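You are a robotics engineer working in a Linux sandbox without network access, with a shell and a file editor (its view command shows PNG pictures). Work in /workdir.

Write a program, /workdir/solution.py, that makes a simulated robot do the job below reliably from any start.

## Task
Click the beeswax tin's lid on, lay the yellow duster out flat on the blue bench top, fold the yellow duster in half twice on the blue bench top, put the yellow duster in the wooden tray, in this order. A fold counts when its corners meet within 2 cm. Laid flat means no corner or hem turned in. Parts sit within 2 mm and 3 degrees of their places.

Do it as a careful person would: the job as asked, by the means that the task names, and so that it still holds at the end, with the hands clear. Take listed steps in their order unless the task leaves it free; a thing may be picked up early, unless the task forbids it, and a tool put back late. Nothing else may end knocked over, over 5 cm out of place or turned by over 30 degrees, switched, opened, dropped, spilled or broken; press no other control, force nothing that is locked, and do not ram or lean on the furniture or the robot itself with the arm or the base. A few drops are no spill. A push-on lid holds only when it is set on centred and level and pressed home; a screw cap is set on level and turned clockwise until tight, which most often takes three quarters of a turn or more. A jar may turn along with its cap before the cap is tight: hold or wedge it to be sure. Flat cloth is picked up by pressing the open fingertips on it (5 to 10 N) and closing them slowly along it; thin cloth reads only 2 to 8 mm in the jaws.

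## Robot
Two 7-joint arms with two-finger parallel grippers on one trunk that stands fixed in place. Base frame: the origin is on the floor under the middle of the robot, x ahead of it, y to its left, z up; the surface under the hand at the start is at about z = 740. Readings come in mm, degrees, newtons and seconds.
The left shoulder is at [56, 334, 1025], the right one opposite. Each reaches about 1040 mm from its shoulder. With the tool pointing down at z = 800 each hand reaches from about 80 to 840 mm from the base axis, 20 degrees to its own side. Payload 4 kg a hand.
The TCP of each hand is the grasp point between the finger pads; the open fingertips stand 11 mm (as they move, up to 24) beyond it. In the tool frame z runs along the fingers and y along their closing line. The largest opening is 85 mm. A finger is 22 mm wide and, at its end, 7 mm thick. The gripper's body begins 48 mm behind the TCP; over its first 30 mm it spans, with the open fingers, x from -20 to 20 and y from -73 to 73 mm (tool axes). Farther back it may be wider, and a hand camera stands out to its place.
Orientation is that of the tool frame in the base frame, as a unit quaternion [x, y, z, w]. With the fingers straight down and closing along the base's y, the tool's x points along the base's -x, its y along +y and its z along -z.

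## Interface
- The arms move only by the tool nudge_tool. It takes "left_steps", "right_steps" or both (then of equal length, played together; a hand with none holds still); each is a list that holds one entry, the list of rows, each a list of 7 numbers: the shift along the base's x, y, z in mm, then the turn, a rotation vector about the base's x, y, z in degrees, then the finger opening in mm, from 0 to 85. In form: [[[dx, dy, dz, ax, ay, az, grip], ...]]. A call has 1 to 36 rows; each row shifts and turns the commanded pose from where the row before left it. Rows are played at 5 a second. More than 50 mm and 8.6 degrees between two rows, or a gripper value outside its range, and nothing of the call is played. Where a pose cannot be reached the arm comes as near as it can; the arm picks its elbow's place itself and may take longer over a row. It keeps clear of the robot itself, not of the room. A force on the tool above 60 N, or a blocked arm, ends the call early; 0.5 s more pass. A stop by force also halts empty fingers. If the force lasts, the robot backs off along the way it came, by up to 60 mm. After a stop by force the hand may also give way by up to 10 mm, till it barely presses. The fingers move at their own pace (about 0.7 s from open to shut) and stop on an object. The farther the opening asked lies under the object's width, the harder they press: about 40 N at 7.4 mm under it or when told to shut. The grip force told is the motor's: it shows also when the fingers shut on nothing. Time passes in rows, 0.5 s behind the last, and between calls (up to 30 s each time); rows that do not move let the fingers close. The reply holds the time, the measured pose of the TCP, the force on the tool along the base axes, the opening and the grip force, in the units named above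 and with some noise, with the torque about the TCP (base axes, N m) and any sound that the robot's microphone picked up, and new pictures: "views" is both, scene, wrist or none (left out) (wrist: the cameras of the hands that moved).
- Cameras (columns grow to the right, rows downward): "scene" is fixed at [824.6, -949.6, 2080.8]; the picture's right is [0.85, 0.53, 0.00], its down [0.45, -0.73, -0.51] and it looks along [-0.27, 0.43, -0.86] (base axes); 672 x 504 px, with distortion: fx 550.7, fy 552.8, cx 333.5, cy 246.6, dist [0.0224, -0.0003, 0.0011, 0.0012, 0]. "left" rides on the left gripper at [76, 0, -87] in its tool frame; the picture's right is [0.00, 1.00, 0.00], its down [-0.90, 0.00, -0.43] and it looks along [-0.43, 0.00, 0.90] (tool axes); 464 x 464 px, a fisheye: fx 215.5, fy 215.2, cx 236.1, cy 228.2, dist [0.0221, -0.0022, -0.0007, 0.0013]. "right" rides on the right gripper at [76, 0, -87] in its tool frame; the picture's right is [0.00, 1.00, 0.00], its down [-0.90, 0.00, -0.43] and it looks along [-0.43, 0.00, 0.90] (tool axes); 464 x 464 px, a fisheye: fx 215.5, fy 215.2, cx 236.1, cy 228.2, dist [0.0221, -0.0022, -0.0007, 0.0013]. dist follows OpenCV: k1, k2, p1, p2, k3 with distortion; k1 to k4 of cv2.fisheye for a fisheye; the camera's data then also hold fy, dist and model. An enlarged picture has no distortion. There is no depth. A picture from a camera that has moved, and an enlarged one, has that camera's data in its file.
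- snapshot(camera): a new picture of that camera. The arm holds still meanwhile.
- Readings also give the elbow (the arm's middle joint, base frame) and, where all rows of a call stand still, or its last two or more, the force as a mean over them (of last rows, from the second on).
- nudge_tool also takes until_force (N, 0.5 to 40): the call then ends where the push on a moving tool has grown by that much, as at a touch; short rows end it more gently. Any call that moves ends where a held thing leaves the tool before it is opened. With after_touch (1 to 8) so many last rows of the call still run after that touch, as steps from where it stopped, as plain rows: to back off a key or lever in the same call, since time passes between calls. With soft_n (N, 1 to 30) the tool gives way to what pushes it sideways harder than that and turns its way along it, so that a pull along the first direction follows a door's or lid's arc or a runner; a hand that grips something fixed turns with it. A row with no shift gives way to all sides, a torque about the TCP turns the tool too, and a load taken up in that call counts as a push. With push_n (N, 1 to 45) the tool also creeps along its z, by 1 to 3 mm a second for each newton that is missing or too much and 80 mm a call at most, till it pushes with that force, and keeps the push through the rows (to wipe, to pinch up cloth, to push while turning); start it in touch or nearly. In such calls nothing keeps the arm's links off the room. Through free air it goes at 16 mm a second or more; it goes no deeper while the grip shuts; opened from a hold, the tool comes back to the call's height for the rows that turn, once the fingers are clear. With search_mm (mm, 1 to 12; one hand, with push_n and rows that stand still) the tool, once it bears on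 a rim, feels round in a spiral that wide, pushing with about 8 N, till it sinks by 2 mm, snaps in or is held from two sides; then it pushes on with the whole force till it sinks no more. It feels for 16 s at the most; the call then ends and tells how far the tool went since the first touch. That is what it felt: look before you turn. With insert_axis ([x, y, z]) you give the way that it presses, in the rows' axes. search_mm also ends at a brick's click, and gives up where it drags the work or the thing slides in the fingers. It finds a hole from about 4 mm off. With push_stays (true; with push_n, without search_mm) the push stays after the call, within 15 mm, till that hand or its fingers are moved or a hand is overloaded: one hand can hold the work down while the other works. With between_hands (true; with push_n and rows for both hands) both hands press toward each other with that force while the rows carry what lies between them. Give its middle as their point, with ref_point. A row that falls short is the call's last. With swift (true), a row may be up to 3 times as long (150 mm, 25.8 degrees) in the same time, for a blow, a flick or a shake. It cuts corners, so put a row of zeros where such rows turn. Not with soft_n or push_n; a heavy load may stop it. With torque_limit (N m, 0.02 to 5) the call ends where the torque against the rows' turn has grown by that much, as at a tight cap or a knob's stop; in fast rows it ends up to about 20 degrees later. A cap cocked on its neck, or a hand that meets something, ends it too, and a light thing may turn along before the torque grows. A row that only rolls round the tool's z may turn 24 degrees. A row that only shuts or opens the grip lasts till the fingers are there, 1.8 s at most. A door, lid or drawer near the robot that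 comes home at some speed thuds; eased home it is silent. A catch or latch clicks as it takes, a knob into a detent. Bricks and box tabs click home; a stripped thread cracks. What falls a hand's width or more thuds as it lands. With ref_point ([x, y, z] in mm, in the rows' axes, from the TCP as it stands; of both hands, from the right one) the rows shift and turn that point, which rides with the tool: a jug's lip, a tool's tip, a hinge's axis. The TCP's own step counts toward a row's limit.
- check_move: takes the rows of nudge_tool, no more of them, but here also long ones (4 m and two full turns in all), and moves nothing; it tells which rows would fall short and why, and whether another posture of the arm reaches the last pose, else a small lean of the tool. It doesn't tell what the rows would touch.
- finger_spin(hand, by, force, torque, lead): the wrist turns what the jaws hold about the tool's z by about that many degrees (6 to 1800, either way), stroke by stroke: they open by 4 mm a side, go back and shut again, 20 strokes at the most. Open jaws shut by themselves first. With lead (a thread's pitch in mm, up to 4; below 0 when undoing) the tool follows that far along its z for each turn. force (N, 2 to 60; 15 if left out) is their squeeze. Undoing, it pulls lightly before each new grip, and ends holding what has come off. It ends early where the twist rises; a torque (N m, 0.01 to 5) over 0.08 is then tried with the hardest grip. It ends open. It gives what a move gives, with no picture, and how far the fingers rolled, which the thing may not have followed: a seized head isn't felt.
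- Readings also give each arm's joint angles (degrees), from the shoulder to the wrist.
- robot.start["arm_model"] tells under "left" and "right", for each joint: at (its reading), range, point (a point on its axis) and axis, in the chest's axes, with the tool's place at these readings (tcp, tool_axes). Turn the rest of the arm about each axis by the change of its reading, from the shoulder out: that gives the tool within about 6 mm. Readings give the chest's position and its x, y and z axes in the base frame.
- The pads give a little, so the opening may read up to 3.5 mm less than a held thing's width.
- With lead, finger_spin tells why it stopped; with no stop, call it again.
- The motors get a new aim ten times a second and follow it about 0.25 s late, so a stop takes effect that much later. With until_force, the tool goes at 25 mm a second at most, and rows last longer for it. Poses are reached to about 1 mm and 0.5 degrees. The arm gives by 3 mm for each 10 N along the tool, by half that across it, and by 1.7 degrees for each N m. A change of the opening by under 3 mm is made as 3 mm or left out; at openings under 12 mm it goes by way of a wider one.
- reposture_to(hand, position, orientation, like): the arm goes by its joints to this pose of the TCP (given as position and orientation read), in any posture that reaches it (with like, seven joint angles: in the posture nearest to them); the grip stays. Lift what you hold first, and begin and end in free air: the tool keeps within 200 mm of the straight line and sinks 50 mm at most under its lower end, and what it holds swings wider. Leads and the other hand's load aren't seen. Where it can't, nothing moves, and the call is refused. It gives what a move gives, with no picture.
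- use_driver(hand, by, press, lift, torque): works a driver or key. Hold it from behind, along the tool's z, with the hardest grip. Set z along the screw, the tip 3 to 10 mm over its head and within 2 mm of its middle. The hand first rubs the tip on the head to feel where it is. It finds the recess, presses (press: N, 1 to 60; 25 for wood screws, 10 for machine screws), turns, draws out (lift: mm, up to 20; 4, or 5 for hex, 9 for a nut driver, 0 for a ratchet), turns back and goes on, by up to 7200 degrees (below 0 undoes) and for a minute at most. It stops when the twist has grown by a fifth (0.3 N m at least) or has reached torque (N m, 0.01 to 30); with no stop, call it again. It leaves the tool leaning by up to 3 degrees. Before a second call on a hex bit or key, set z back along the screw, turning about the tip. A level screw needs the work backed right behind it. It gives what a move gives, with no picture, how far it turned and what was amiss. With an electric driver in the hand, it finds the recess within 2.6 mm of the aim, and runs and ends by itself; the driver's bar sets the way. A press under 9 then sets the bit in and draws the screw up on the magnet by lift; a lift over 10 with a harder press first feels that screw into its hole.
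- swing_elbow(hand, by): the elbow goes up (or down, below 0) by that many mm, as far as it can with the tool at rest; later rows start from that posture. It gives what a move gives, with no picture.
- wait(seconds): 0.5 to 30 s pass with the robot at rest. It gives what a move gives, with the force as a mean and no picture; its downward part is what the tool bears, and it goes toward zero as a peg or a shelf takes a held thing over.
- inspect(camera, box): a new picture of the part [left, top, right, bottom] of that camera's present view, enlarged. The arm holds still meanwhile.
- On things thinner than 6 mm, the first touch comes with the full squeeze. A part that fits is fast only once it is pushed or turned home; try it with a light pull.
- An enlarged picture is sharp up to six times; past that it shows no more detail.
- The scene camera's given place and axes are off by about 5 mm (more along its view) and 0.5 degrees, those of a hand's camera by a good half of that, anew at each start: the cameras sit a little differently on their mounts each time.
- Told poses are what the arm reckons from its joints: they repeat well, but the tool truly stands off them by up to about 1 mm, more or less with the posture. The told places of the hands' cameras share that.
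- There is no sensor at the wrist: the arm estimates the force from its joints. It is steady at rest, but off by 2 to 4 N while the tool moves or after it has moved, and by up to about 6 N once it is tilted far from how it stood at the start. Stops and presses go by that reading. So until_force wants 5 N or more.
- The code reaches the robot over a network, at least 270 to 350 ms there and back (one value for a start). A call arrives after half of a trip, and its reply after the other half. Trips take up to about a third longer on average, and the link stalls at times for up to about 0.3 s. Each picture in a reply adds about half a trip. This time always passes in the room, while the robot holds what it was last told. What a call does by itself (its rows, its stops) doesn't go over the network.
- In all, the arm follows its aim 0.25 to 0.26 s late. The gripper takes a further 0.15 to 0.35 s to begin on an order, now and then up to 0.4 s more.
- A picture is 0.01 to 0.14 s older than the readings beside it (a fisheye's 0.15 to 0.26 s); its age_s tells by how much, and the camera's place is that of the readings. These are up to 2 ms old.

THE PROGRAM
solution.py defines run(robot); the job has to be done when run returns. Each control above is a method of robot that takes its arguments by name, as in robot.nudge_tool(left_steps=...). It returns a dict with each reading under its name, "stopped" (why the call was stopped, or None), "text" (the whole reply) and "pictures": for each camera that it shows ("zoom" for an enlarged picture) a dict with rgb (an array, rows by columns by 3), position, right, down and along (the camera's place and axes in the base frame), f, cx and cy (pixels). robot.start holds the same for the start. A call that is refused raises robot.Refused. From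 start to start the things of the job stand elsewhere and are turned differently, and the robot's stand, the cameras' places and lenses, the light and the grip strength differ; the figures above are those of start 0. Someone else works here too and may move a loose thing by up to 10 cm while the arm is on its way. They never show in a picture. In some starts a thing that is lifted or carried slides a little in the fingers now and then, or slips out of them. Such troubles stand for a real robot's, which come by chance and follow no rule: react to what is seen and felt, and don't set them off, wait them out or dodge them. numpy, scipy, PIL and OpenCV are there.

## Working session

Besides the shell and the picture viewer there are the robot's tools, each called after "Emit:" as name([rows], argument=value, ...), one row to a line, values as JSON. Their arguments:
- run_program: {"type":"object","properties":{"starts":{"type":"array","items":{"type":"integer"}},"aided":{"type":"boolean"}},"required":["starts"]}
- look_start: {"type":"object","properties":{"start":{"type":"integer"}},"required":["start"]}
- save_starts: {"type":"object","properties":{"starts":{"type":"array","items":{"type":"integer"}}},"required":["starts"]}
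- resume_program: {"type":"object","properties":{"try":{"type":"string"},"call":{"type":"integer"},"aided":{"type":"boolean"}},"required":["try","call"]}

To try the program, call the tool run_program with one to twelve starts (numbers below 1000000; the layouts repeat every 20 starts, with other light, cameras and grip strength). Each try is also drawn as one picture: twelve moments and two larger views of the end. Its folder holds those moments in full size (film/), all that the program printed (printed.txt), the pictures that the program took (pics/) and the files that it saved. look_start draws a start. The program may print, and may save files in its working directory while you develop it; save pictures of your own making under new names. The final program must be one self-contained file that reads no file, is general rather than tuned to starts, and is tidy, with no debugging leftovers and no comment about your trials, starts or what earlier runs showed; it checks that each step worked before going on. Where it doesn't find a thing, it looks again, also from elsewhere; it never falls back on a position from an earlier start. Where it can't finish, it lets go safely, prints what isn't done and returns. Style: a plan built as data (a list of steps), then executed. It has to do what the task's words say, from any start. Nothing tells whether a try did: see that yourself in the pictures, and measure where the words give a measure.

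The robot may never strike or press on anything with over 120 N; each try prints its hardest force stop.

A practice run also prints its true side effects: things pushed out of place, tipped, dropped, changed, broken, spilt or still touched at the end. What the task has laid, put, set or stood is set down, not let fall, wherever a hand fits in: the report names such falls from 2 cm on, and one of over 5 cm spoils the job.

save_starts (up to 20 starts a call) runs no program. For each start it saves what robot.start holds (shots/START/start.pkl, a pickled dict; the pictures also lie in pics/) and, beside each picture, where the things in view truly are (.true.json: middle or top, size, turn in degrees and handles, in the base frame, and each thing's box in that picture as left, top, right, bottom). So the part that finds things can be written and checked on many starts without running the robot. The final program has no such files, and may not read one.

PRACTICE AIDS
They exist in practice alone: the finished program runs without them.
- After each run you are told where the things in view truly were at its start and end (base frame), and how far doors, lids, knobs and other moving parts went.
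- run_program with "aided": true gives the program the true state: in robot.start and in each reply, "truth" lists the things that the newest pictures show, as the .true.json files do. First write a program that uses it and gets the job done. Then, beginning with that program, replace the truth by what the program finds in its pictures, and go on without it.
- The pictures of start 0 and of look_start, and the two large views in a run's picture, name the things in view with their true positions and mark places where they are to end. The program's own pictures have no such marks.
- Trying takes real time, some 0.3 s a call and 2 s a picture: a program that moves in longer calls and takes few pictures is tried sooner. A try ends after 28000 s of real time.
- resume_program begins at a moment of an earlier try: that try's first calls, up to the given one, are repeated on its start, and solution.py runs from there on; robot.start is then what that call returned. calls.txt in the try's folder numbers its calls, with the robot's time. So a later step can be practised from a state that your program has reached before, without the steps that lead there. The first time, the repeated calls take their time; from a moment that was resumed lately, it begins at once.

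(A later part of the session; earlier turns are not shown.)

View /workdir/dev/s.png

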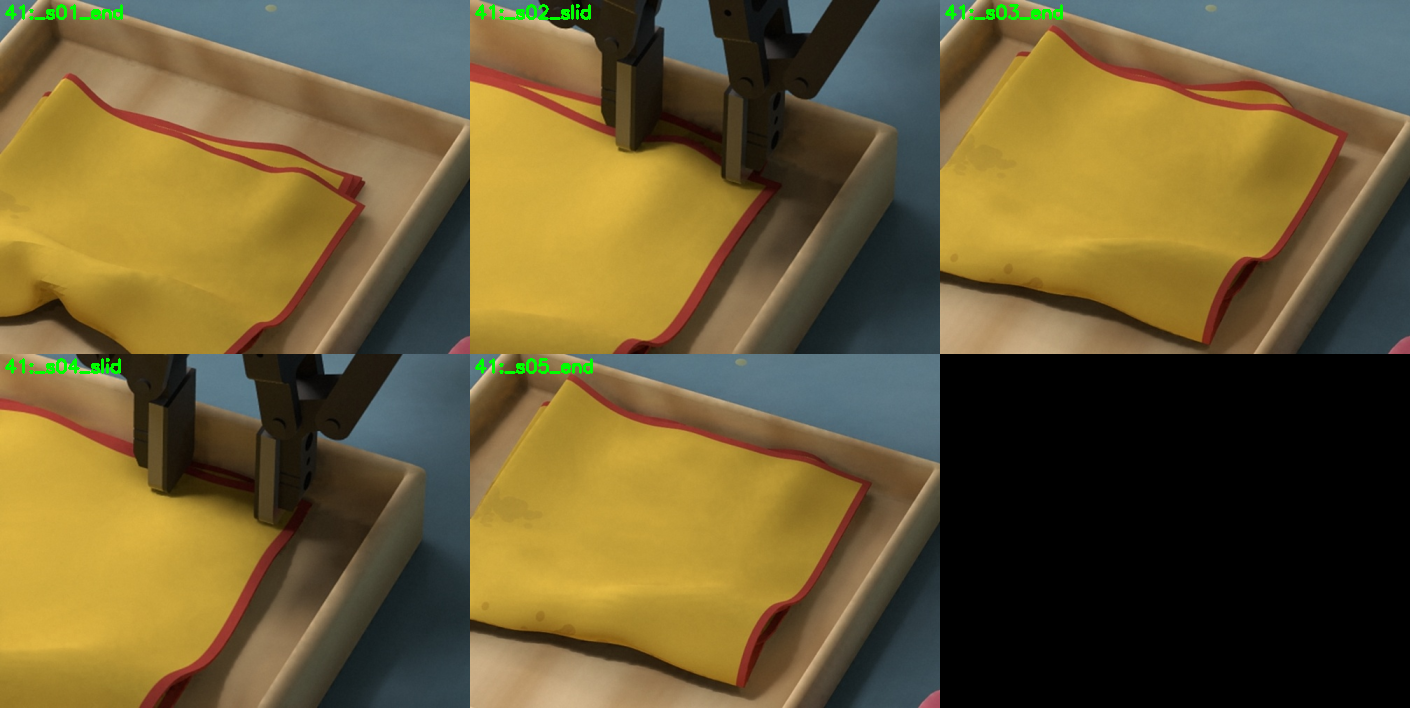

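```bash
cd /workdir/dev; wc -l core.py see.py plan.py job.py; cat core.py
```

```text
  302 core.py
  402 see.py
  259 plan.py
  485 job.py
 1448 total
"""Close the beeswax tin, lay the duster flat, fold it twice and put it in the tray.

Lengths are in mm and angles in degrees, in the robot's base frame.
"""
import contextlib
import functools
import itertools
from collections import namedtuple

import cv2
import numpy as np
from scipy import ndimage
from scipy.spatial.transform import Rotation

HANDS = ("left", "right")
SIDE = {"left": 1, "right": -1}
SHOULDER = {"left": np.array([60.0, 330.0, 1025.0]), "right": np.array([60.0, -330.0, 1025.0])}
UP = np.array([0.0, 0.0, 1.0])
FINGER = 23.0           # from the TCP to the ends of the shut fingers
WRIST = 333.0           # from there back to the wrist
REACH = (275.0, 705.0)  # comfortable distances of the wrist from its shoulder
CAMERA = 76.0           # how far a hand's camera stands out from the fingers' axis
CAMERA_BACK = 110.0     # how far it sits behind the fingertips
HAND_WIDTH = 196.0      # the room that a hand needs there
BENCH = 740.0           # height of the bench top
BENCH_DEPTH = 570.0     # how far back from its front edge it may be used
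LID, TIN, SHUT_TIN = 11.0, 28.0, 30.0    # heights of the lid, the tin, and both together
TRAY, TRAY_RIM, TRAY_FLOOR = 240.0, 30.0, 5.0  # the tray's width and heights
DUSTER = 330.0                           # length of the duster's side
BENCH_TINT = np.array([0.73, 1.0, 1.12])  # colour of the bench top, as shares of its green
HEM_TINT = np.array([0.82, 0.35, 0.88])  # colour of the duster's hem, as shares of its yellow
LANDING = 14.0          # height of the fingertips when they let go of a fold
PRESS = 7.5             # newtons on the fingertips while they pinch
CREEP = 0.13            # slack that slanting fingers leave between two hands, for each degree
SHALLOW = 40.0          # a pinch this narrow takes only the top layer
NARROWEST, WIDEST = 112.0, 290.0  # how far apart two hands may hold the duster
WHOLE_HEM = 210.0       # held this far apart, it hangs by a whole hem
NEARLY_OPEN = 0.68      # covering this share of its full area, it may be laid towards the front edge
POSTURE = [0, 10, 0, 100, 0, 70, 0]  # joint angles that leave every joint room
SPREAD_ON_BENCH, SPREAD_IN_TRAY = 13.5, 17.0  # how far apart the corners may seem; on the bench the lowest is hidden
PATIENCE = 1800.0       # seconds after which an untidy fold is no longer made afresh


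class Setback(Exception):
    """An attempt went wrong in a way that a fresh look and another try may mend."""


class Lost(Exception):
    """A thing cannot be found from anywhere, so that further tries would be of no use."""


# ---------------------------------------------------------------- geometry

def norm(v):
    return np.linalg.norm(v, axis=-1)


def unit(v):
    return np.asarray(v, float) / max(norm(v), 1e-9)


def heading(angle):
    return np.array([np.cos(np.radians(angle)), np.sin(np.radians(angle))])


def azimuth(v):
    return float(np.degrees(np.arctan2(v[1], v[0])))


def wrap(angle):
    return (angle + 180.0) % 360.0 - 180.0


def across(v):
    """The vector turned a quarter turn to the left."""
    return np.array([-v[1], v[0]])


def above(xy, height):
    return np.array([xy[0], xy[1], BENCH + height])


def other(hand):
    return HANDS[1 - HANDS.index(hand)]


class Pose(namedtuple("Pose", "tip yaw lean")):
    """A hand's pose: where its fingertips are, the azimuth of its camera's side,
    and the level vector (in degrees) by which its fingers lean off straight down."""

    def rotation(self):
        tilt = Rotation.from_rotvec([self.lean[1], -self.lean[0], 0.0], degrees=True)
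        return tilt * Rotation.from_euler("xz", [180.0, self.yaw], degrees=True)

    def behind(self, by):
        return self.tip - self.rotation().apply([0.0, 0.0, by])

    def tcp(self):
        return self.behind(FINGER)

    def shifted(self, by):
        return Pose(self.tip + by, self.yaw, self.lean)

    def towards(self, other, share):
        return Pose(*(a + (b - a) * share for a, b in zip(self, other)))


def outward(hand, point):
    """Azimuth from the shoulder to a point; the wrist's roll is centred with the camera on this side."""
    return azimuth(point[:2] - SHOULDER[hand][:2])


def overreach(hand, tip, lean):
    angle = np.radians(norm(lean))
    wrist = tip - WRIST * np.r_[np.sin(angle) * unit(lean), -np.cos(angle)]
    distance = norm(wrist - SHOULDER[hand])
    return max(distance - REACH[1], REACH[0] - distance, 0.0)


def free_pose(hand, tip, yaw, aside=(0.0, 0.0)):
    """The most upright pose that reaches a point with ease, leaning along the arm and by `aside`."""
    way = heading(outward(hand, tip))
    least = (tip[2] - 1030.0) / 4.5
    leans = [way * angle + aside for angle in sorted(np.arange(least if least > 0 else -25.0, 66.0), key=abs)]
    return Pose(tip, yaw, min(leans, key=lambda lean: overreach(hand, tip, lean)))


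def level_poses(hand, tip, yaw):
    """Poses that reach a point with both fingertips equally high, the most upright first."""
    leans = [heading(yaw) * angle for angle in sorted(range(-42, 43, 2), key=abs)]
    return [Pose(tip + UP * 0.19 * norm(lean), yaw, lean) for lean in leans if overreach(hand, tip, lean) == 0]


def apart(first, second):
    """Whether two hands have room for each other's cameras, side by side or one over the other."""
    staggered = abs(norm(first.lean) - norm(second.lean)) >= 30
    return norm(first.behind(CAMERA_BACK) - second.behind(CAMERA_BACK)) >= HAND_WIDTH - 48 * staggered


def side_by_side(choices):
    """The most upright poses, one from each hand's list, that keep the hands apart; or None."""
    fitting = [poses for poses in itertools.product(*choices.values()) if len(poses) == 1 or apart(*poses)]
    return dict(zip(choices, min(fitting, key=lambda poses: sum(pose.lean @ pose.lean for pose in poses)))) if fitting else None


def splay(reach):
    """The lean that keeps a hand clear of the other, when it is so far from the middle between them."""
    return np.degrees(np.arcsin(max(HAND_WIDTH / 2 + 2 - reach, 0.0) / CAMERA_BACK))


def yaw_for(hand, point, closing, then=0.0):
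    """The yaw that closes the jaws along a direction and leaves room to turn on by `then`."""
    centre = outward(hand, point) - then / 2
    return centre + (azimuth(closing) - centre) % 180.0 - 90.0


def parked(hand):
    tip = np.array([400.0, 480.0 * SIDE[hand], 1030.0])
    return Pose(tip, outward(hand, tip), np.zeros(2))


def look_pose(hand, place, height, turns=(0, 50, -50, 90, -90)):
    """A pose from which the hand's camera sees a place from above, clear of the fingers."""
    way = heading(outward(hand, place))
    poses = []
    for lean, turn in itertools.product(range(0, 46, 3), turns):
        pose = Pose(above(place - way * height * np.tan(np.radians(lean)), height), azimuth(way) + turn, way * lean)
        pose = pose.shifted(np.r_[-CAMERA * heading(pose.yaw), 0.0])
        poses.append((overreach(hand, pose.tip, pose.lean) + 0.01 * lean + 0.0001 * abs(turn), pose))
    return min(poses, key=lambda entry: entry[0])[1]


# ---------------------------------------------------------------- moving

def let_go(reply):
    """Whether a call ended only because something slipped from between the fingers."""
    return "left the tool" in (reply["stopped"] or "")


class Arms:
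    """The robot's two arms, moved through lists of poses."""

    def __init__(self, robot):
        self.robot = robot
        self.state = dict(robot.start)
        self.opening = {hand: 85.0 for hand in HANDS}
        self.sounds = ""
        self.strongest = 0.0    # the hardest grip felt so far

    def call(self, control, **arguments):
        reply = getattr(self.robot, control)(**arguments)
        self.state.update(reply)
        self.strongest = max(self.strongest, *map(self.squeeze, HANDS))
        self.sounds += "".join(line for line in reply["text"].splitlines() if "heard" in line)
        return reply

    def gap(self, hand):
        return self.state[hand + "_finger_gap"]

    def squeeze(self, hand):
        return self.state[hand + "_grip_force"]

    def pose(self, hand):
        rotation = Rotation.from_quat(self.state[hand + "_orientation"])
        along = rotation.apply(UP)
        tip = np.array(self.state[hand + "_position"]) + FINGER * along
        lean = unit(along[:2]) * np.degrees(np.arccos(np.clip(-along[2], -1, 1)))
        yaw = azimuth((rotation * Pose(tip, 0.0, lean).rotation().inv()).apply([1.0, 0.0, 0.0]))
        centre = outward(hand, tip)
        return Pose(tip, centre + wrap(yaw - centre), lean)

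    def rows(self, paths, speed, turn, tilting=8.0):
        """Rows that lead each hand through its poses, the hands keeping in step."""
        now = {hand: self.pose(hand) for hand in paths}
        rows = {hand: [] for hand in paths}
        legs = [dict(zip(paths, poses)) for poses in zip(*paths.values())]
        for leg, pace in zip(legs, np.broadcast_to(speed, len(legs))):
            count = 1
            for hand, goal in leg.items():
                tilt = norm(goal.lean - now[hand].lean)
                swing = np.hypot(goal.yaw - now[hand].yaw, tilt)
                count = max(count, 5 * norm(goal.tip - now[hand].tip) / pace, swing / turn, tilt / tilting)
            shares = np.linspace(0, 1, int(np.ceil(count)) + 1)
            for hand, goal in leg.items():
                poses = [now[hand].towards(goal, share) for share in shares]
                for a, b in zip(poses, poses[1:]):
                    spin = (b.rotation() * a.rotation().inv()).as_rotvec(degrees=True)
                    rows[hand].append([*(b.tcp() - a.tcp()), *spin, self.opening[hand]])
                now[hand] = goal
        return rows

    @staticmethod
    def steps(rows, part=slice(None)):
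        return {hand + "_steps": [np.round(own[part], 3).tolist()] for hand, own in rows.items()}

    def play(self, rows, **options):
        every = np.concatenate(list(rows.values()))
        if norm(every[:, :3]).max() > 49.5 or norm(every[:, 3:6]).max() > 8.5:
            options["swift"] = True
        for first in range(0, len(every) // len(rows), 36):
            reply = self.call("nudge_tool", **self.steps(rows, slice(first, first + 36)), **options)
            if reply["stopped"]:
                break
        return reply

    def miss(self, goals):
        return max(norm(self.pose(hand).tip - goal.tip) for hand, goal in goals.items())

    def move(self, paths, speed=200.0, turn=8.0):
        """Move through free air; a move that is cut short is a setback."""
        goals = {hand: path[-1] for hand, path in paths.items()}
        reply = self.play(self.rows(paths, speed, turn))
        if let_go(reply) or not reply["stopped"] and self.miss(goals) > 8:
            reply = self.play(self.rows({hand: [goal] for hand, goal in goals.items()}, 100.0, turn))
        if reply["stopped"] or self.miss(goals) > 25:
            raise Setback(reply["stopped"] or "an arm fell short of its goal")

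    def lower(self, poses, force=8.0):
        """Go slowly to poses, ending early at a touch."""
        self.play(self.rows({hand: [pose] for hand, pose in poses.items()}, 25.0, 8.0), until_force=force)

    def lift(self, hands, by=80.0):
        """Raise the hands; two of them also draw apart."""
        now = {hand: self.pose(hand) for hand in hands}
        middle = np.mean([pose.tip[:2] for pose in now.values()], axis=0)
        self.move({hand: [pose.shifted(UP * min(by, 40)),
                          free_pose(hand, pose.tip + np.r_[30 * unit(pose.tip[:2] - middle), by], pose.yaw, pose.lean)]
                   for hand, pose in now.items()})

    def height(self, hand):
        return self.pose(hand).tip[2] - BENCH

    def can_move(self, paths):
        reply = self.call("check_move", **self.steps(self.rows(paths, 2000.0, 60.0, 60.0)))
        return "short" not in reply["text"]

    def stay(self, hands, count=1, opening=None, **options):
        """Rows that stand still, to press or to work the fingers."""
        if opening is not None:
            self.opening.update(dict.fromkeys(hands, opening))
        return self.play({hand: [[0.0] * 6 + [self.opening[hand]]] * count for hand in hands}, **options)


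# ---------------------------------------------------------------- seeing

def project(picture, points):
    """Pixel coordinates of points in the base frame."""
    axes = np.array([picture["right"], picture["down"], picture["along"]])
    local = (points - np.asarray(picture["position"])) @ axes.T
    k = picture.get("dist")
    if picture.get("model") == "fisheye":
        radius = norm(local[..., :2]) + 1e-9
        angle = np.arctan2(radius, local[..., 2])
        scale = angle * np.polyval([k[3], k[2], k[1], k[0], 1.0], angle ** 2) / radius
    else:
        scale = 1.0 / np.maximum(local[..., 2], 1e-3)
        if picture.get("model") == "radial":
            scale = scale * np.polyval([k[1], k[0], 1.0], (norm(local[..., :2]) * scale) ** 2)
    focal = [picture["f"], picture.get("fy", picture["f"])]
    return local[..., :2] * scale[..., None] * focal + [picture["cx"], picture["cy"]]
```

```bash
cd /workdir/dev; cat see.py
```

```text
class TopView:
    """Pictures redrawn, each over the one before, as a map of a level plane with columns along x and rows along y."""

    def __init__(self, pictures, low, high, step=1.0, height=0.0):
        self.low, self.step = np.asarray(low, float), step
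        self.eye = np.asarray(pictures[0]["position"])
        self.points = np.dstack(np.meshgrid(*(np.arange(a, b, step) for a, b in zip(low, high))))
        plane = np.dstack([self.points, np.full(self.points.shape[:2], BENCH + height)])
        self.rgb = np.zeros(plane.shape, np.uint8)
        self.seen = np.zeros(plane.shape[:2], bool)
        for picture in pictures:
            pixels = project(picture, plane).astype(np.float32)
            seen = np.all((pixels > 1) & (pixels < np.subtract(picture["rgb"].shape[1::-1], 2)), axis=-1)
            if picture.get("model") == "fisheye":
                from_middle = pixels - [picture["cx"], picture["cy"]]
                seen &= (norm(from_middle) < 215) & (from_middle[..., 1] < 24)
            rgb = cv2.remap(cv2.GaussianBlur(picture["rgb"], (0, 0), 0.5), pixels, None, cv2.INTER_LINEAR)
            shared = seen & self.seen
            gain = self.rgb[shared].sum(axis=0) / (rgb[shared].sum(axis=0) + 1.0) if shared.any() else 1.0
            self.rgb[seen] = np.clip(rgb[seen] * gain, 0, 255)
            self.seen |= seen
        hue, saturation, value = cv2.split(cv2.cvtColor(self.rgb, cv2.COLOR_RGB2HSV))
        self.blue = (hue > 82) & (hue < 118) & (saturation > 48) & (value > 25)
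        self.yellow = (hue > 13) & (hue < 38) & (saturation > np.maximum(322 - 8.0 * hue, 85)) & (value > 40)
        red, green, blue = cv2.split(self.rgb.astype(np.float32))
        self.warmth = (red - blue) / (red + blue + 10) * (green > blue - 3)

    def place(self, pixels):
        return self.low + self.step * np.asarray(pixels, float)

    def read(self, layer, points):
        pixels = np.round((points - self.low) / self.step).astype(int)
        pixels = np.clip(pixels, 0, [layer.shape[1] - 1, layer.shape[0] - 1])
        return layer[pixels[..., 1], pixels[..., 0]]

    def depth(self, mask):
        """How far each place lies inside a mask."""
        return np.minimum(cv2.distanceTransform(mask.astype(np.uint8), cv2.DIST_L2, 5), 1e4) * self.step

    def grown(self, mask, by):
        return self.depth(~mask) <= by if by > 0 else self.depth(mask) > -by

    def behind_tin(self, place):
        """The part of the bench that the shut tin hides."""
        top = place + (place - self.eye[:2]) * SHUT_TIN / (self.eye[2] - BENCH - SHUT_TIN)
        return (norm(self.points - place) < 31) | (norm(self.points - top) < 36)

    def cloth(self, bench):
        """The duster's mask (the largest yellow patch on the bench, with its hem) and how much of the hem's red shows."""
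        possible = bench.inside(self.points) > -25
        if bench.tin is not None:
            possible &= ~self.behind_tin(bench.tin)
        solid = self.grown(self.grown(self.yellow & possible, -3), 3)
        body = largest(self.grown(solid, 7)) & solid
        around = self.grown(body, 22) & ~self.grown(body, 9) & self.seen
        if not body.any() or not around.any():
            return body, body
        if self.blue[around].mean() > 0.25:
            around &= self.blue
        yellow, ground = np.median(self.rgb[body], axis=0), np.median(self.rgb[around], axis=0)
        shares = self.rgb @ np.linalg.pinv([yellow, ground, yellow * HEM_TINT])
        shares /= np.maximum(shares.sum(axis=-1, keepdims=True), 0.2)
        coloured = (shares[..., 1] < 0.5) & (shares[..., 0] + shares[..., 2] > 0.3)
        mask = filled(largest(self.grown(body, 11) & coloured & possible))
        return mask, mask * shares[..., 2]


def white_balance(picture):
    """The gains that give the bench top, the bluest large thing ahead of the hand, its own colour."""
    view = TopView([picture], (450, -500), (800, 500), 6.0)
    colours = view.rgb[view.seen & (view.rgb.max(axis=-1) > 50)] + 1.0
    blueness = colours[:, 2] / colours[:, 0]
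    gains = BENCH_TINT / np.median(colours[blueness >= 0.88 * np.percentile(blueness, 90)], axis=0)
    return gains / gains[:2].min()


def largest(mask):
    count, labels, stats, _ = cv2.connectedComponentsWithStats(mask.astype(np.uint8))
    return labels == 1 + np.argmax(stats[1:, cv2.CC_STAT_AREA]) if count > 1 else mask


def contours(mask):
    found, _ = cv2.findContours(mask.astype(np.uint8), cv2.RETR_EXTERNAL, cv2.CHAIN_APPROX_NONE)
    return [contour[:, 0] for contour in found]


def filled(mask):
    return cv2.fillPoly(np.zeros(mask.shape, np.uint8), contours(mask), 1) > 0 if mask.any() else mask


Disc = namedtuple("Disc", "place lettered")


def find_discs(picture, bench, around, height, reach=320.0):
    """The round, warm-coloured tops in view, the nearest first: the tin's plain wax and the lid's lettered label."""
    view = TopView([picture], around - reach, around + reach, 1.5, height)
    warm = filled((view.warmth > 0.1) & (bench.inside(view.points) > -25))
    depth = view.depth(warm)
    peaks, count = ndimage.label((depth == ndimage.maximum_filter(depth, 27)) & (depth > 18) & (depth < 34))
    value = view.rgb.max(axis=-1)
    print_shade = cv2.morphologyEx(value, cv2.MORPH_BLACKHAT, np.ones((9, 9), np.uint8)) / (value + 1.0)
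    circle = heading(np.arange(0, 360, 10)).T
    discs = []
    for label in range(1, count + 1):
        place = view.points[peaks == label].mean(axis=0)
        ring = place + circle * (depth[peaks == label].max() + 11)
        if view.read(view.seen & ~warm, ring).mean() > 0.72 and all(norm(place - disc.place) > 30 for disc in discs):
            discs.append(Disc(place, bool(np.percentile(print_shade[norm(view.points - place) < 16], 90) > 0.13)))
    return sorted(discs, key=lambda disc: norm(disc.place - around))


def disc_middle(picture, near, height):
    """The exact middle of a warm-coloured top, from a circle fitted to its edge."""
    view = TopView([picture], near - 42, near + 42, 0.25, height)
    level = np.median(view.warmth[norm(view.points - near) < 15])
    top = filled(largest(view.grown(view.grown(view.warmth > max(level / 2, 0.05), -2), 2)))
    if top.sum() * view.step ** 2 < 1000:
        raise Setback("the tin or its lid is not where it was seen")
    edge = view.place(contours(top)[0]) - near
    fits = np.ones(len(edge), bool)
    for _ in range(6):
        solution = np.linalg.lstsq(np.c_[2 * edge[fits], np.ones(fits.sum())], norm(edge[fits]) ** 2, rcond=None)[0]
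        miss = abs(norm(edge - solution[:2]) - np.sqrt(solution[2] + solution[:2] @ solution[:2]))
        fits = miss <= max(np.percentile(miss, 70), 0.3)
    return near + solution[:2]


Tray = namedtuple("Tray", "centre yaw match")


def find_tray(picture, around):
    """The square that best has wood just inside its edge and blue bench just outside."""
    view = TopView([picture], around - 300, around + 300, 3.0, TRAY_RIM)
    contrast = (view.seen & (view.warmth > 0.03)).astype(np.float32) - (view.seen & view.blue)
    offsets = np.dstack(np.meshgrid(*[np.arange(-62, 63) * view.step] * 2))
    trays = []
    for yaw in range(-44, 46, 2):
        beyond = np.maximum(abs(offsets @ heading(yaw)), abs(offsets @ heading(yaw + 90))) - TRAY / 2
        rim = -np.sign(beyond) * (abs(beyond) < 12)
        match = cv2.filter2D(contrast, -1, rim / abs(rim).sum(), borderType=cv2.BORDER_CONSTANT)
        _, best, _, pixel = cv2.minMaxLoc(match)
        trays.append(Tray(view.place(pixel), yaw, best))
    return max(trays, key=lambda tray: tray.match)


Edge = namedtuple("Edge", "middle inward length hemmed")
Hem = namedtuple("Hem", "points cornered")  # the points run with the cloth on their left; is each end a corner?


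class Duster:
    """The duster as one view from above shows it. Its outline runs anticlockwise."""

    SPACING = 4.0

    def __init__(self, view, bench):
        self.view = view
        self.mask, tint = view.cloth(bench)
        self.red = tint > 0.3
        self.area = self.mask.sum() * view.step ** 2
        if self.area < 8000:
            raise Setback("the duster is not in view")
        self.centre = view.points[self.mask].mean(axis=0)
        self.depth = view.depth(self.mask)
        contour = ndimage.gaussian_filter1d(view.place(contours(self.mask)[0][::-1]), 1.5, axis=0, mode="wrap")
        travel = np.r_[0, np.cumsum(norm(np.diff(contour, axis=0)))]
        self.outline = contour[np.searchsorted(travel, np.arange(0, travel[-1], self.SPACING))]
        self.hemmed = ndimage.median_filter(view.read(view.grown(self.red, 4.5), self.outline), 5, mode="wrap")
        self.inner_hem = self.red & view.grown(self.mask, -11)
        self.redness = cv2.GaussianBlur(np.clip(4 * tint - 0.5, 0, 1), (0, 0), 1.5 / view.step)

    def angles(self, reach):
        """The inner angle at each point of the outline, and the direction that halves it."""
        ahead, behind = (np.roll(self.outline, shift, axis=0) - self.outline for shift in (-reach, reach))
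        ahead, behind = (np.degrees(np.arctan2(way[:, 1], way[:, 0])) for way in (ahead, behind))
        inner = (behind - ahead) % 360
        return inner, ahead + inner / 2

    def rays(self, points, azimuths, length):
        """How red it is at steps along rays from points."""
        steps = heading(azimuths).T[:, None] * np.linspace(3, length, 8)[:, None]
        return self.view.read(self.redness, points[..., None, None, :] + steps)

    def hem_corners(self):
        """Where two hems meet square: the place and the hems' azimuths, with the cloth between them anticlockwise."""
        points = self.view.points[self.redness > 0.4]
        reds = np.sort(self.rays(points, np.arange(0, 360, 10), 26), axis=-1)
        arms = reds[..., :3].mean(axis=-1) - 0.8 * np.roll(reds[..., 1:7].mean(axis=-1), 18, axis=1)
        scores = np.stack([np.minimum(arms, np.roll(arms, -gap, axis=1)) for gap in range(7, 12)], axis=-1)
        found = []
        while scores.size and scores.max() > 0.3:
            index, first, gap = np.unravel_index(scores.argmax(), scores.shape)
            point, legs = points[index], np.array([first, first + 7 + gap]) * 10.0
            scores[norm(points - point) < 20] = 0
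            outer, inner = sorted(self.view.read(self.depth, point + heading(legs).T * 24))
            doubles_back = self.view.read(self.depth, point) < 8 and outer < 7 and inner > 14
            if self.view.read(self.mask, point + heading(legs.mean()) * 20) and not doubles_back:
                found.append((point, legs))
        return found

    def trace(self, point, way):
        """Follow a hem for as long as it runs on without a bend."""
        points, ways = [point], [way]
        turns = np.arange(-21, 22, 7)
        while len(points) < 90:
            scores = self.rays(points[-1], ways[-1] + turns, 12).mean(axis=-1) - 0.002 * abs(turns)
            way = ways[-1] + turns[np.argmax(scores)]
            if scores.max() < 0.25 or abs(way - np.median(ways[-16:])) > 36 or abs(way - np.median(ways[:10])) > 55:
                break
            points.append(points[-1] + self.SPACING * heading(way))
            ways.append(way)
        return points

    def hems(self):
        """The lengths of hem of which it is plain on which side their cloth lies."""
        runs = []
        for point, (first, second) in self.hem_corners:
            runs += [self.trace(point, first), self.trace(point, second)[::-1]]
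        angles, inward = self.angles(5)
        for index in np.flatnonzero(self.hemmed & (abs(angles - 180) < 15))[::3]:
            point = self.outline[index] + heading(inward[index]) * 2
            if all(norm(run - point).min() > 8 for run in runs):
                runs.append(self.trace(point, inward[index] + 90)[:0:-1] + self.trace(point, inward[index] - 90))
        hems = []
        for run in sorted(map(np.array, runs), key=len, reverse=True):
            if len(run) > 20 and all(norm(hem.points - run[len(run) // 2]).min() > 6 for hem in hems):
                near = [[point for point, _ in self.hem_corners if norm(point - end) < 14] for end in run[[0, -1]]]
                run[[0, -1]] = [points[0] if points else end for points, end in zip(near, run[[0, -1]])]
                hems.append(Hem(run, [bool(points) for points in near]))
        return hems

    def seams(self):
        """Where one layer ends on another, as a line of hem or of shadow shows."""
        green = cv2.GaussianBlur(self.view.rgb[..., 1].astype(np.float32), (0, 0), 1.0)
        dark = cv2.morphologyEx(green, cv2.MORPH_BLACKHAT, np.ones((13, 13), np.uint8))
        return (self.red | (dark > 0.16 * (green + dark + 1))) & self.view.grown(self.mask, -7)

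    def doubt(self, bite):
        """How much speaks against a bite taking just one layer: seams between the fingers, or a fold close by."""
        patch = bite.span(3, 24)[:, None] + np.outer(np.linspace(-11, 11, 7), across(bite.way))
        crossed = self.view.read(self.seams, patch[3:]).any(axis=0).mean()
        folds = self.outline[~self.hemmed]
        from_fold = norm(bite.span()[:, None] - folds).min(initial=99.0)
        return 90 * crossed + 300 * (1 - self.view.read(self.mask, patch[4:]).mean()) + 1.6 * max(45 - from_fold, 0)

    def tips(self):
        """Places that may be corners: each with its way inward and the chance that it is one."""
        angles, halfway = self.angles(9)
        tips = [(point, heading(legs.mean()), 1.0 if self.view.read(self.depth, point) < 12 else 0.55)
                for point, legs in self.hem_corners]
        for index in np.flatnonzero((angles == ndimage.minimum_filter1d(angles, 13, mode="wrap")) & (angles < 150)):
            hems = sum(self.hemmed.take(index + side * np.arange(2, 11), mode="wrap").mean() > 0.7 for side in (1, -1))
            chance = np.interp(angles[index], *[([0, 150], [0, 0]), ([65, 85], [0.6, 0.2]), ([110, 150], [0.85, 0.2])][hems])
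            if all(norm(point - self.outline[index]) > 16 for point, _ in self.hem_corners):
                tips.append((self.outline[index], heading(halfway[index]), chance))
        return tips

    def corners(self):
        """The four corners of the rectangle that the outline comes nearest to, anticlockwise."""
        box = cv2.boxPoints(cv2.minAreaRect(self.outline.astype(np.float32)))
        box = box[np.argsort([azimuth(corner - self.centre) for corner in box])]
        return np.array([self.outline[np.argmax(self.outline @ unit(unit(corner - box[i - 1]) + unit(corner - box[i - 3])))]
                         for i, corner in enumerate(box)])

    def edges(self):
        """The sides between those corners, each as the line that its middle part follows."""
        corners = self.corners()
        edges = []
        for first, second in zip(corners, np.roll(corners, -1, axis=0)):
            middle, along, length = (first + second) / 2, unit(second - first), norm(second - first)
            ahead, inward = (self.outline - middle) @ along, (self.outline - middle) @ across(along)
            on_edge = (abs(inward) < 25) & (abs(ahead) < 0.4 * length)
            slope, offset = np.polyfit(ahead[on_edge], inward[on_edge], 1) if on_edge.sum() > 5 else (0.0, 0.0)
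            edges.append(Edge(middle + across(along) * offset, unit(across(along) - along * slope), length,
                              self.hemmed[on_edge].sum() / max(on_edge.sum(), 1)))
        return edges

    def full_corners(self):
        """Where those lines meet, which is where the corners would be if they lay out flat."""
        edges = self.edges()
        return np.array([np.linalg.lstsq([a.inward, b.inward], [a.inward @ a.middle, b.inward @ b.middle], rcond=None)[0]
                         for a, b in zip(edges, edges[1:] + edges[:1])])

    def worst_corner(self):
        """By how much the cloth falls short of such a place at most, and that place."""
        return max(((norm(self.outline - corner).min(), corner) for corner in self.full_corners()), key=lambda entry: entry[0])

    def chord(self, point, way):
        """Where a line through a point enters the duster and where it leaves."""
        line = point + np.outer(np.arange(-380.0, 380.0), way)
        return line[np.flatnonzero(self.view.read(self.mask, line))[[0, -1]]]

    def flaps(self, least=10.0):
        """Hem that lies turned in on top: for each piece, its innermost point and the edge next to that."""
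        depth = self.depth * self.red
        labels, count = ndimage.label(depth > least)
        found = []
        for label in range(1, count + 1):
            if (labels == label).sum() * self.view.step ** 2 > 15:
                tip = self.view.points[ndimage.maximum_position(depth, labels, label)]
                found.append((tip, self.outline[np.argmin(norm(self.outline - tip))]))
        return sorted(found, key=lambda flap: -norm(flap[0] - flap[1]))

    def is_rectangle(self, length, width, short_by, long_by):
        corners = self.corners()
        sides = np.sort(norm(corners - np.roll(corners, 1, axis=0))) - [width, width, length, length]
        diagonals = norm(corners[:2] - corners[2:]) - np.hypot(length, width)
        return (-short_by < sides.min() and sides.max() < long_by and diagonals.min() > -1.3 * short_by
                and self.area > (length - short_by / 2) * (width - short_by / 2))

    def corner_spread(self):
        """How far apart the corners of a twice folded duster lie. Across each of the two open sides it counts
        the hems that show, and that a layer which is too long must have a partner which is too short."""
        edges = self.edges()
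        last = max(range(4), key=lambda i: edges[i - 1].hemmed + edges[i].hemmed)
        spreads = []
        for side, beside in ((last, last - 1), (last - 1, last)):
            axes = np.array([edges[side].inward, edges[beside].inward]).T
            outline, red = self.outline @ axes, self.view.points[self.red] @ axes
            origin = outline.min(axis=0)
            outline, red = outline - origin, red - origin
            near = outline[(outline[:, 1] < 60) & (outline[:, 0] < 60), 0].min(initial=60.0)
            hems = red[(abs(red[:, 1] - 42) < 10) & (red[:, 0] < 75), 0]
            far = outline[(abs(outline[:, 1] - 42) < 25) & (outline[:, 0] > 100), 0]
            if len(hems) < 20 or len(far) == 0:
                return np.inf
            spreads.append(max(np.percentile(hems, 97) - near - 4, 2 * (np.median(far) - near - 170), 0))
        return norm(spreads)

    def overhangs(self, bench):
        """Whether it lies open with one hem hanging over the bench's front edge."""
        ys = self.outline[self.outline[:, 0] < bench.front + 10, 1]
        return self.area > 0.55 * DUSTER ** 2 and len(ys) > 0 and np.ptp(ys) > 220

    def is_packet(self):
        return 0.85 * np.prod(cv2.minAreaRect(self.outline.astype(np.float32))[1]) < self.area < 0.6 * DUSTER ** 2

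    def lies_in(self, tray):
        return max(abs((self.outline - tray.centre) @ heading(tray.yaw + turn)).max() for turn in (0, 90)) < TRAY / 2 - 3

    def lies_open(self):
        return self.is_rectangle(DUSTER, DUSTER, 10, 25) and self.hemmed.mean() > 0.96 and not self.flaps(11)

    def folded_once(self):
        return self.is_rectangle(DUSTER, DUSTER / 2, 25, 22) and not self.flaps(16)

    def folded_twice(self):
        return self.is_rectangle(DUSTER / 2, DUSTER / 2, 30, 28)


class Bench:
    """A map of where the bench top is bare, kept up from the pictures of the hand cameras."""

    LOW, HIGH, STEP = (150.0, -800.0), (1110.0, 800.0), 4.0

    def __init__(self, pictures):
        views = [TopView([picture], self.LOW, self.HIGH, self.STEP) for picture in pictures]
        top = np.any([view.blue & view.seen for view in views], axis=0)
        top = largest(top) & views[0].grown(views[0].grown(top, -6), 6)
        if top.sum() * self.STEP ** 2 < 100000:
            raise Setback("the bench top is not in view")
        x, y = views[0].points[..., 0], views[0].points[..., 1]
        self.front = float(np.percentile(x[0, top.argmax(axis=1)][top.sum(axis=1) > 20], 45))
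        self.ends = np.percentile(y[top & (x < self.front + 300)], [0.2, 99.8])
        self.tin = None
        self.bare = abs(y - self.ends.mean()) < 290
        for picture in pictures:
            self.update(picture)

    def spot(self, back, aside):
        """The place that lies so far back from the middle of the front edge, and so far to the left."""
        return np.array([self.front + back, self.ends.mean() + aside])

    def inside(self, points):
        """How far points lie inside the bench top's edges."""
        x, y = points[..., 0], points[..., 1]
        return np.min([x - self.front, self.front + BENCH_DEPTH - x, y - self.ends[0], self.ends[1] - y], axis=0)

    def update(self, picture):
        if self.tin is not None:
            discs = find_discs(picture, self, self.tin, SHUT_TIN, 170.0)
            self.tin = next((disc.place for disc in discs if disc.lettered), self.tin)
        view = self.view = TopView([picture], self.LOW, self.HIGH, self.STEP)
        cloth = view.cloth(self)[0]
        fresh = view.seen & ~view.grown(cloth, 8) if cloth.sum() * self.STEP ** 2 > 8000 else view.seen
        self.bare[fresh] = view.grown(view.grown(view.blue, 8), -8)[fresh]
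        self.bare |= view.seen & ~fresh & ~view.grown(view.grown(~self.bare, -45), 70)
        free = self.bare | (self.inside(view.points) < 12)
        if self.tin is not None:
            free &= norm(view.points - self.tin) > 32
        self.distances = view.depth(free)

    def room(self, points):
        """How far points lie from the other things on the bench."""
        return self.view.read(self.distances, points)

    def clearance(self, points):
        """How far points lie from those things and from the edges."""
        return np.minimum(self.room(points), self.inside(points))
```

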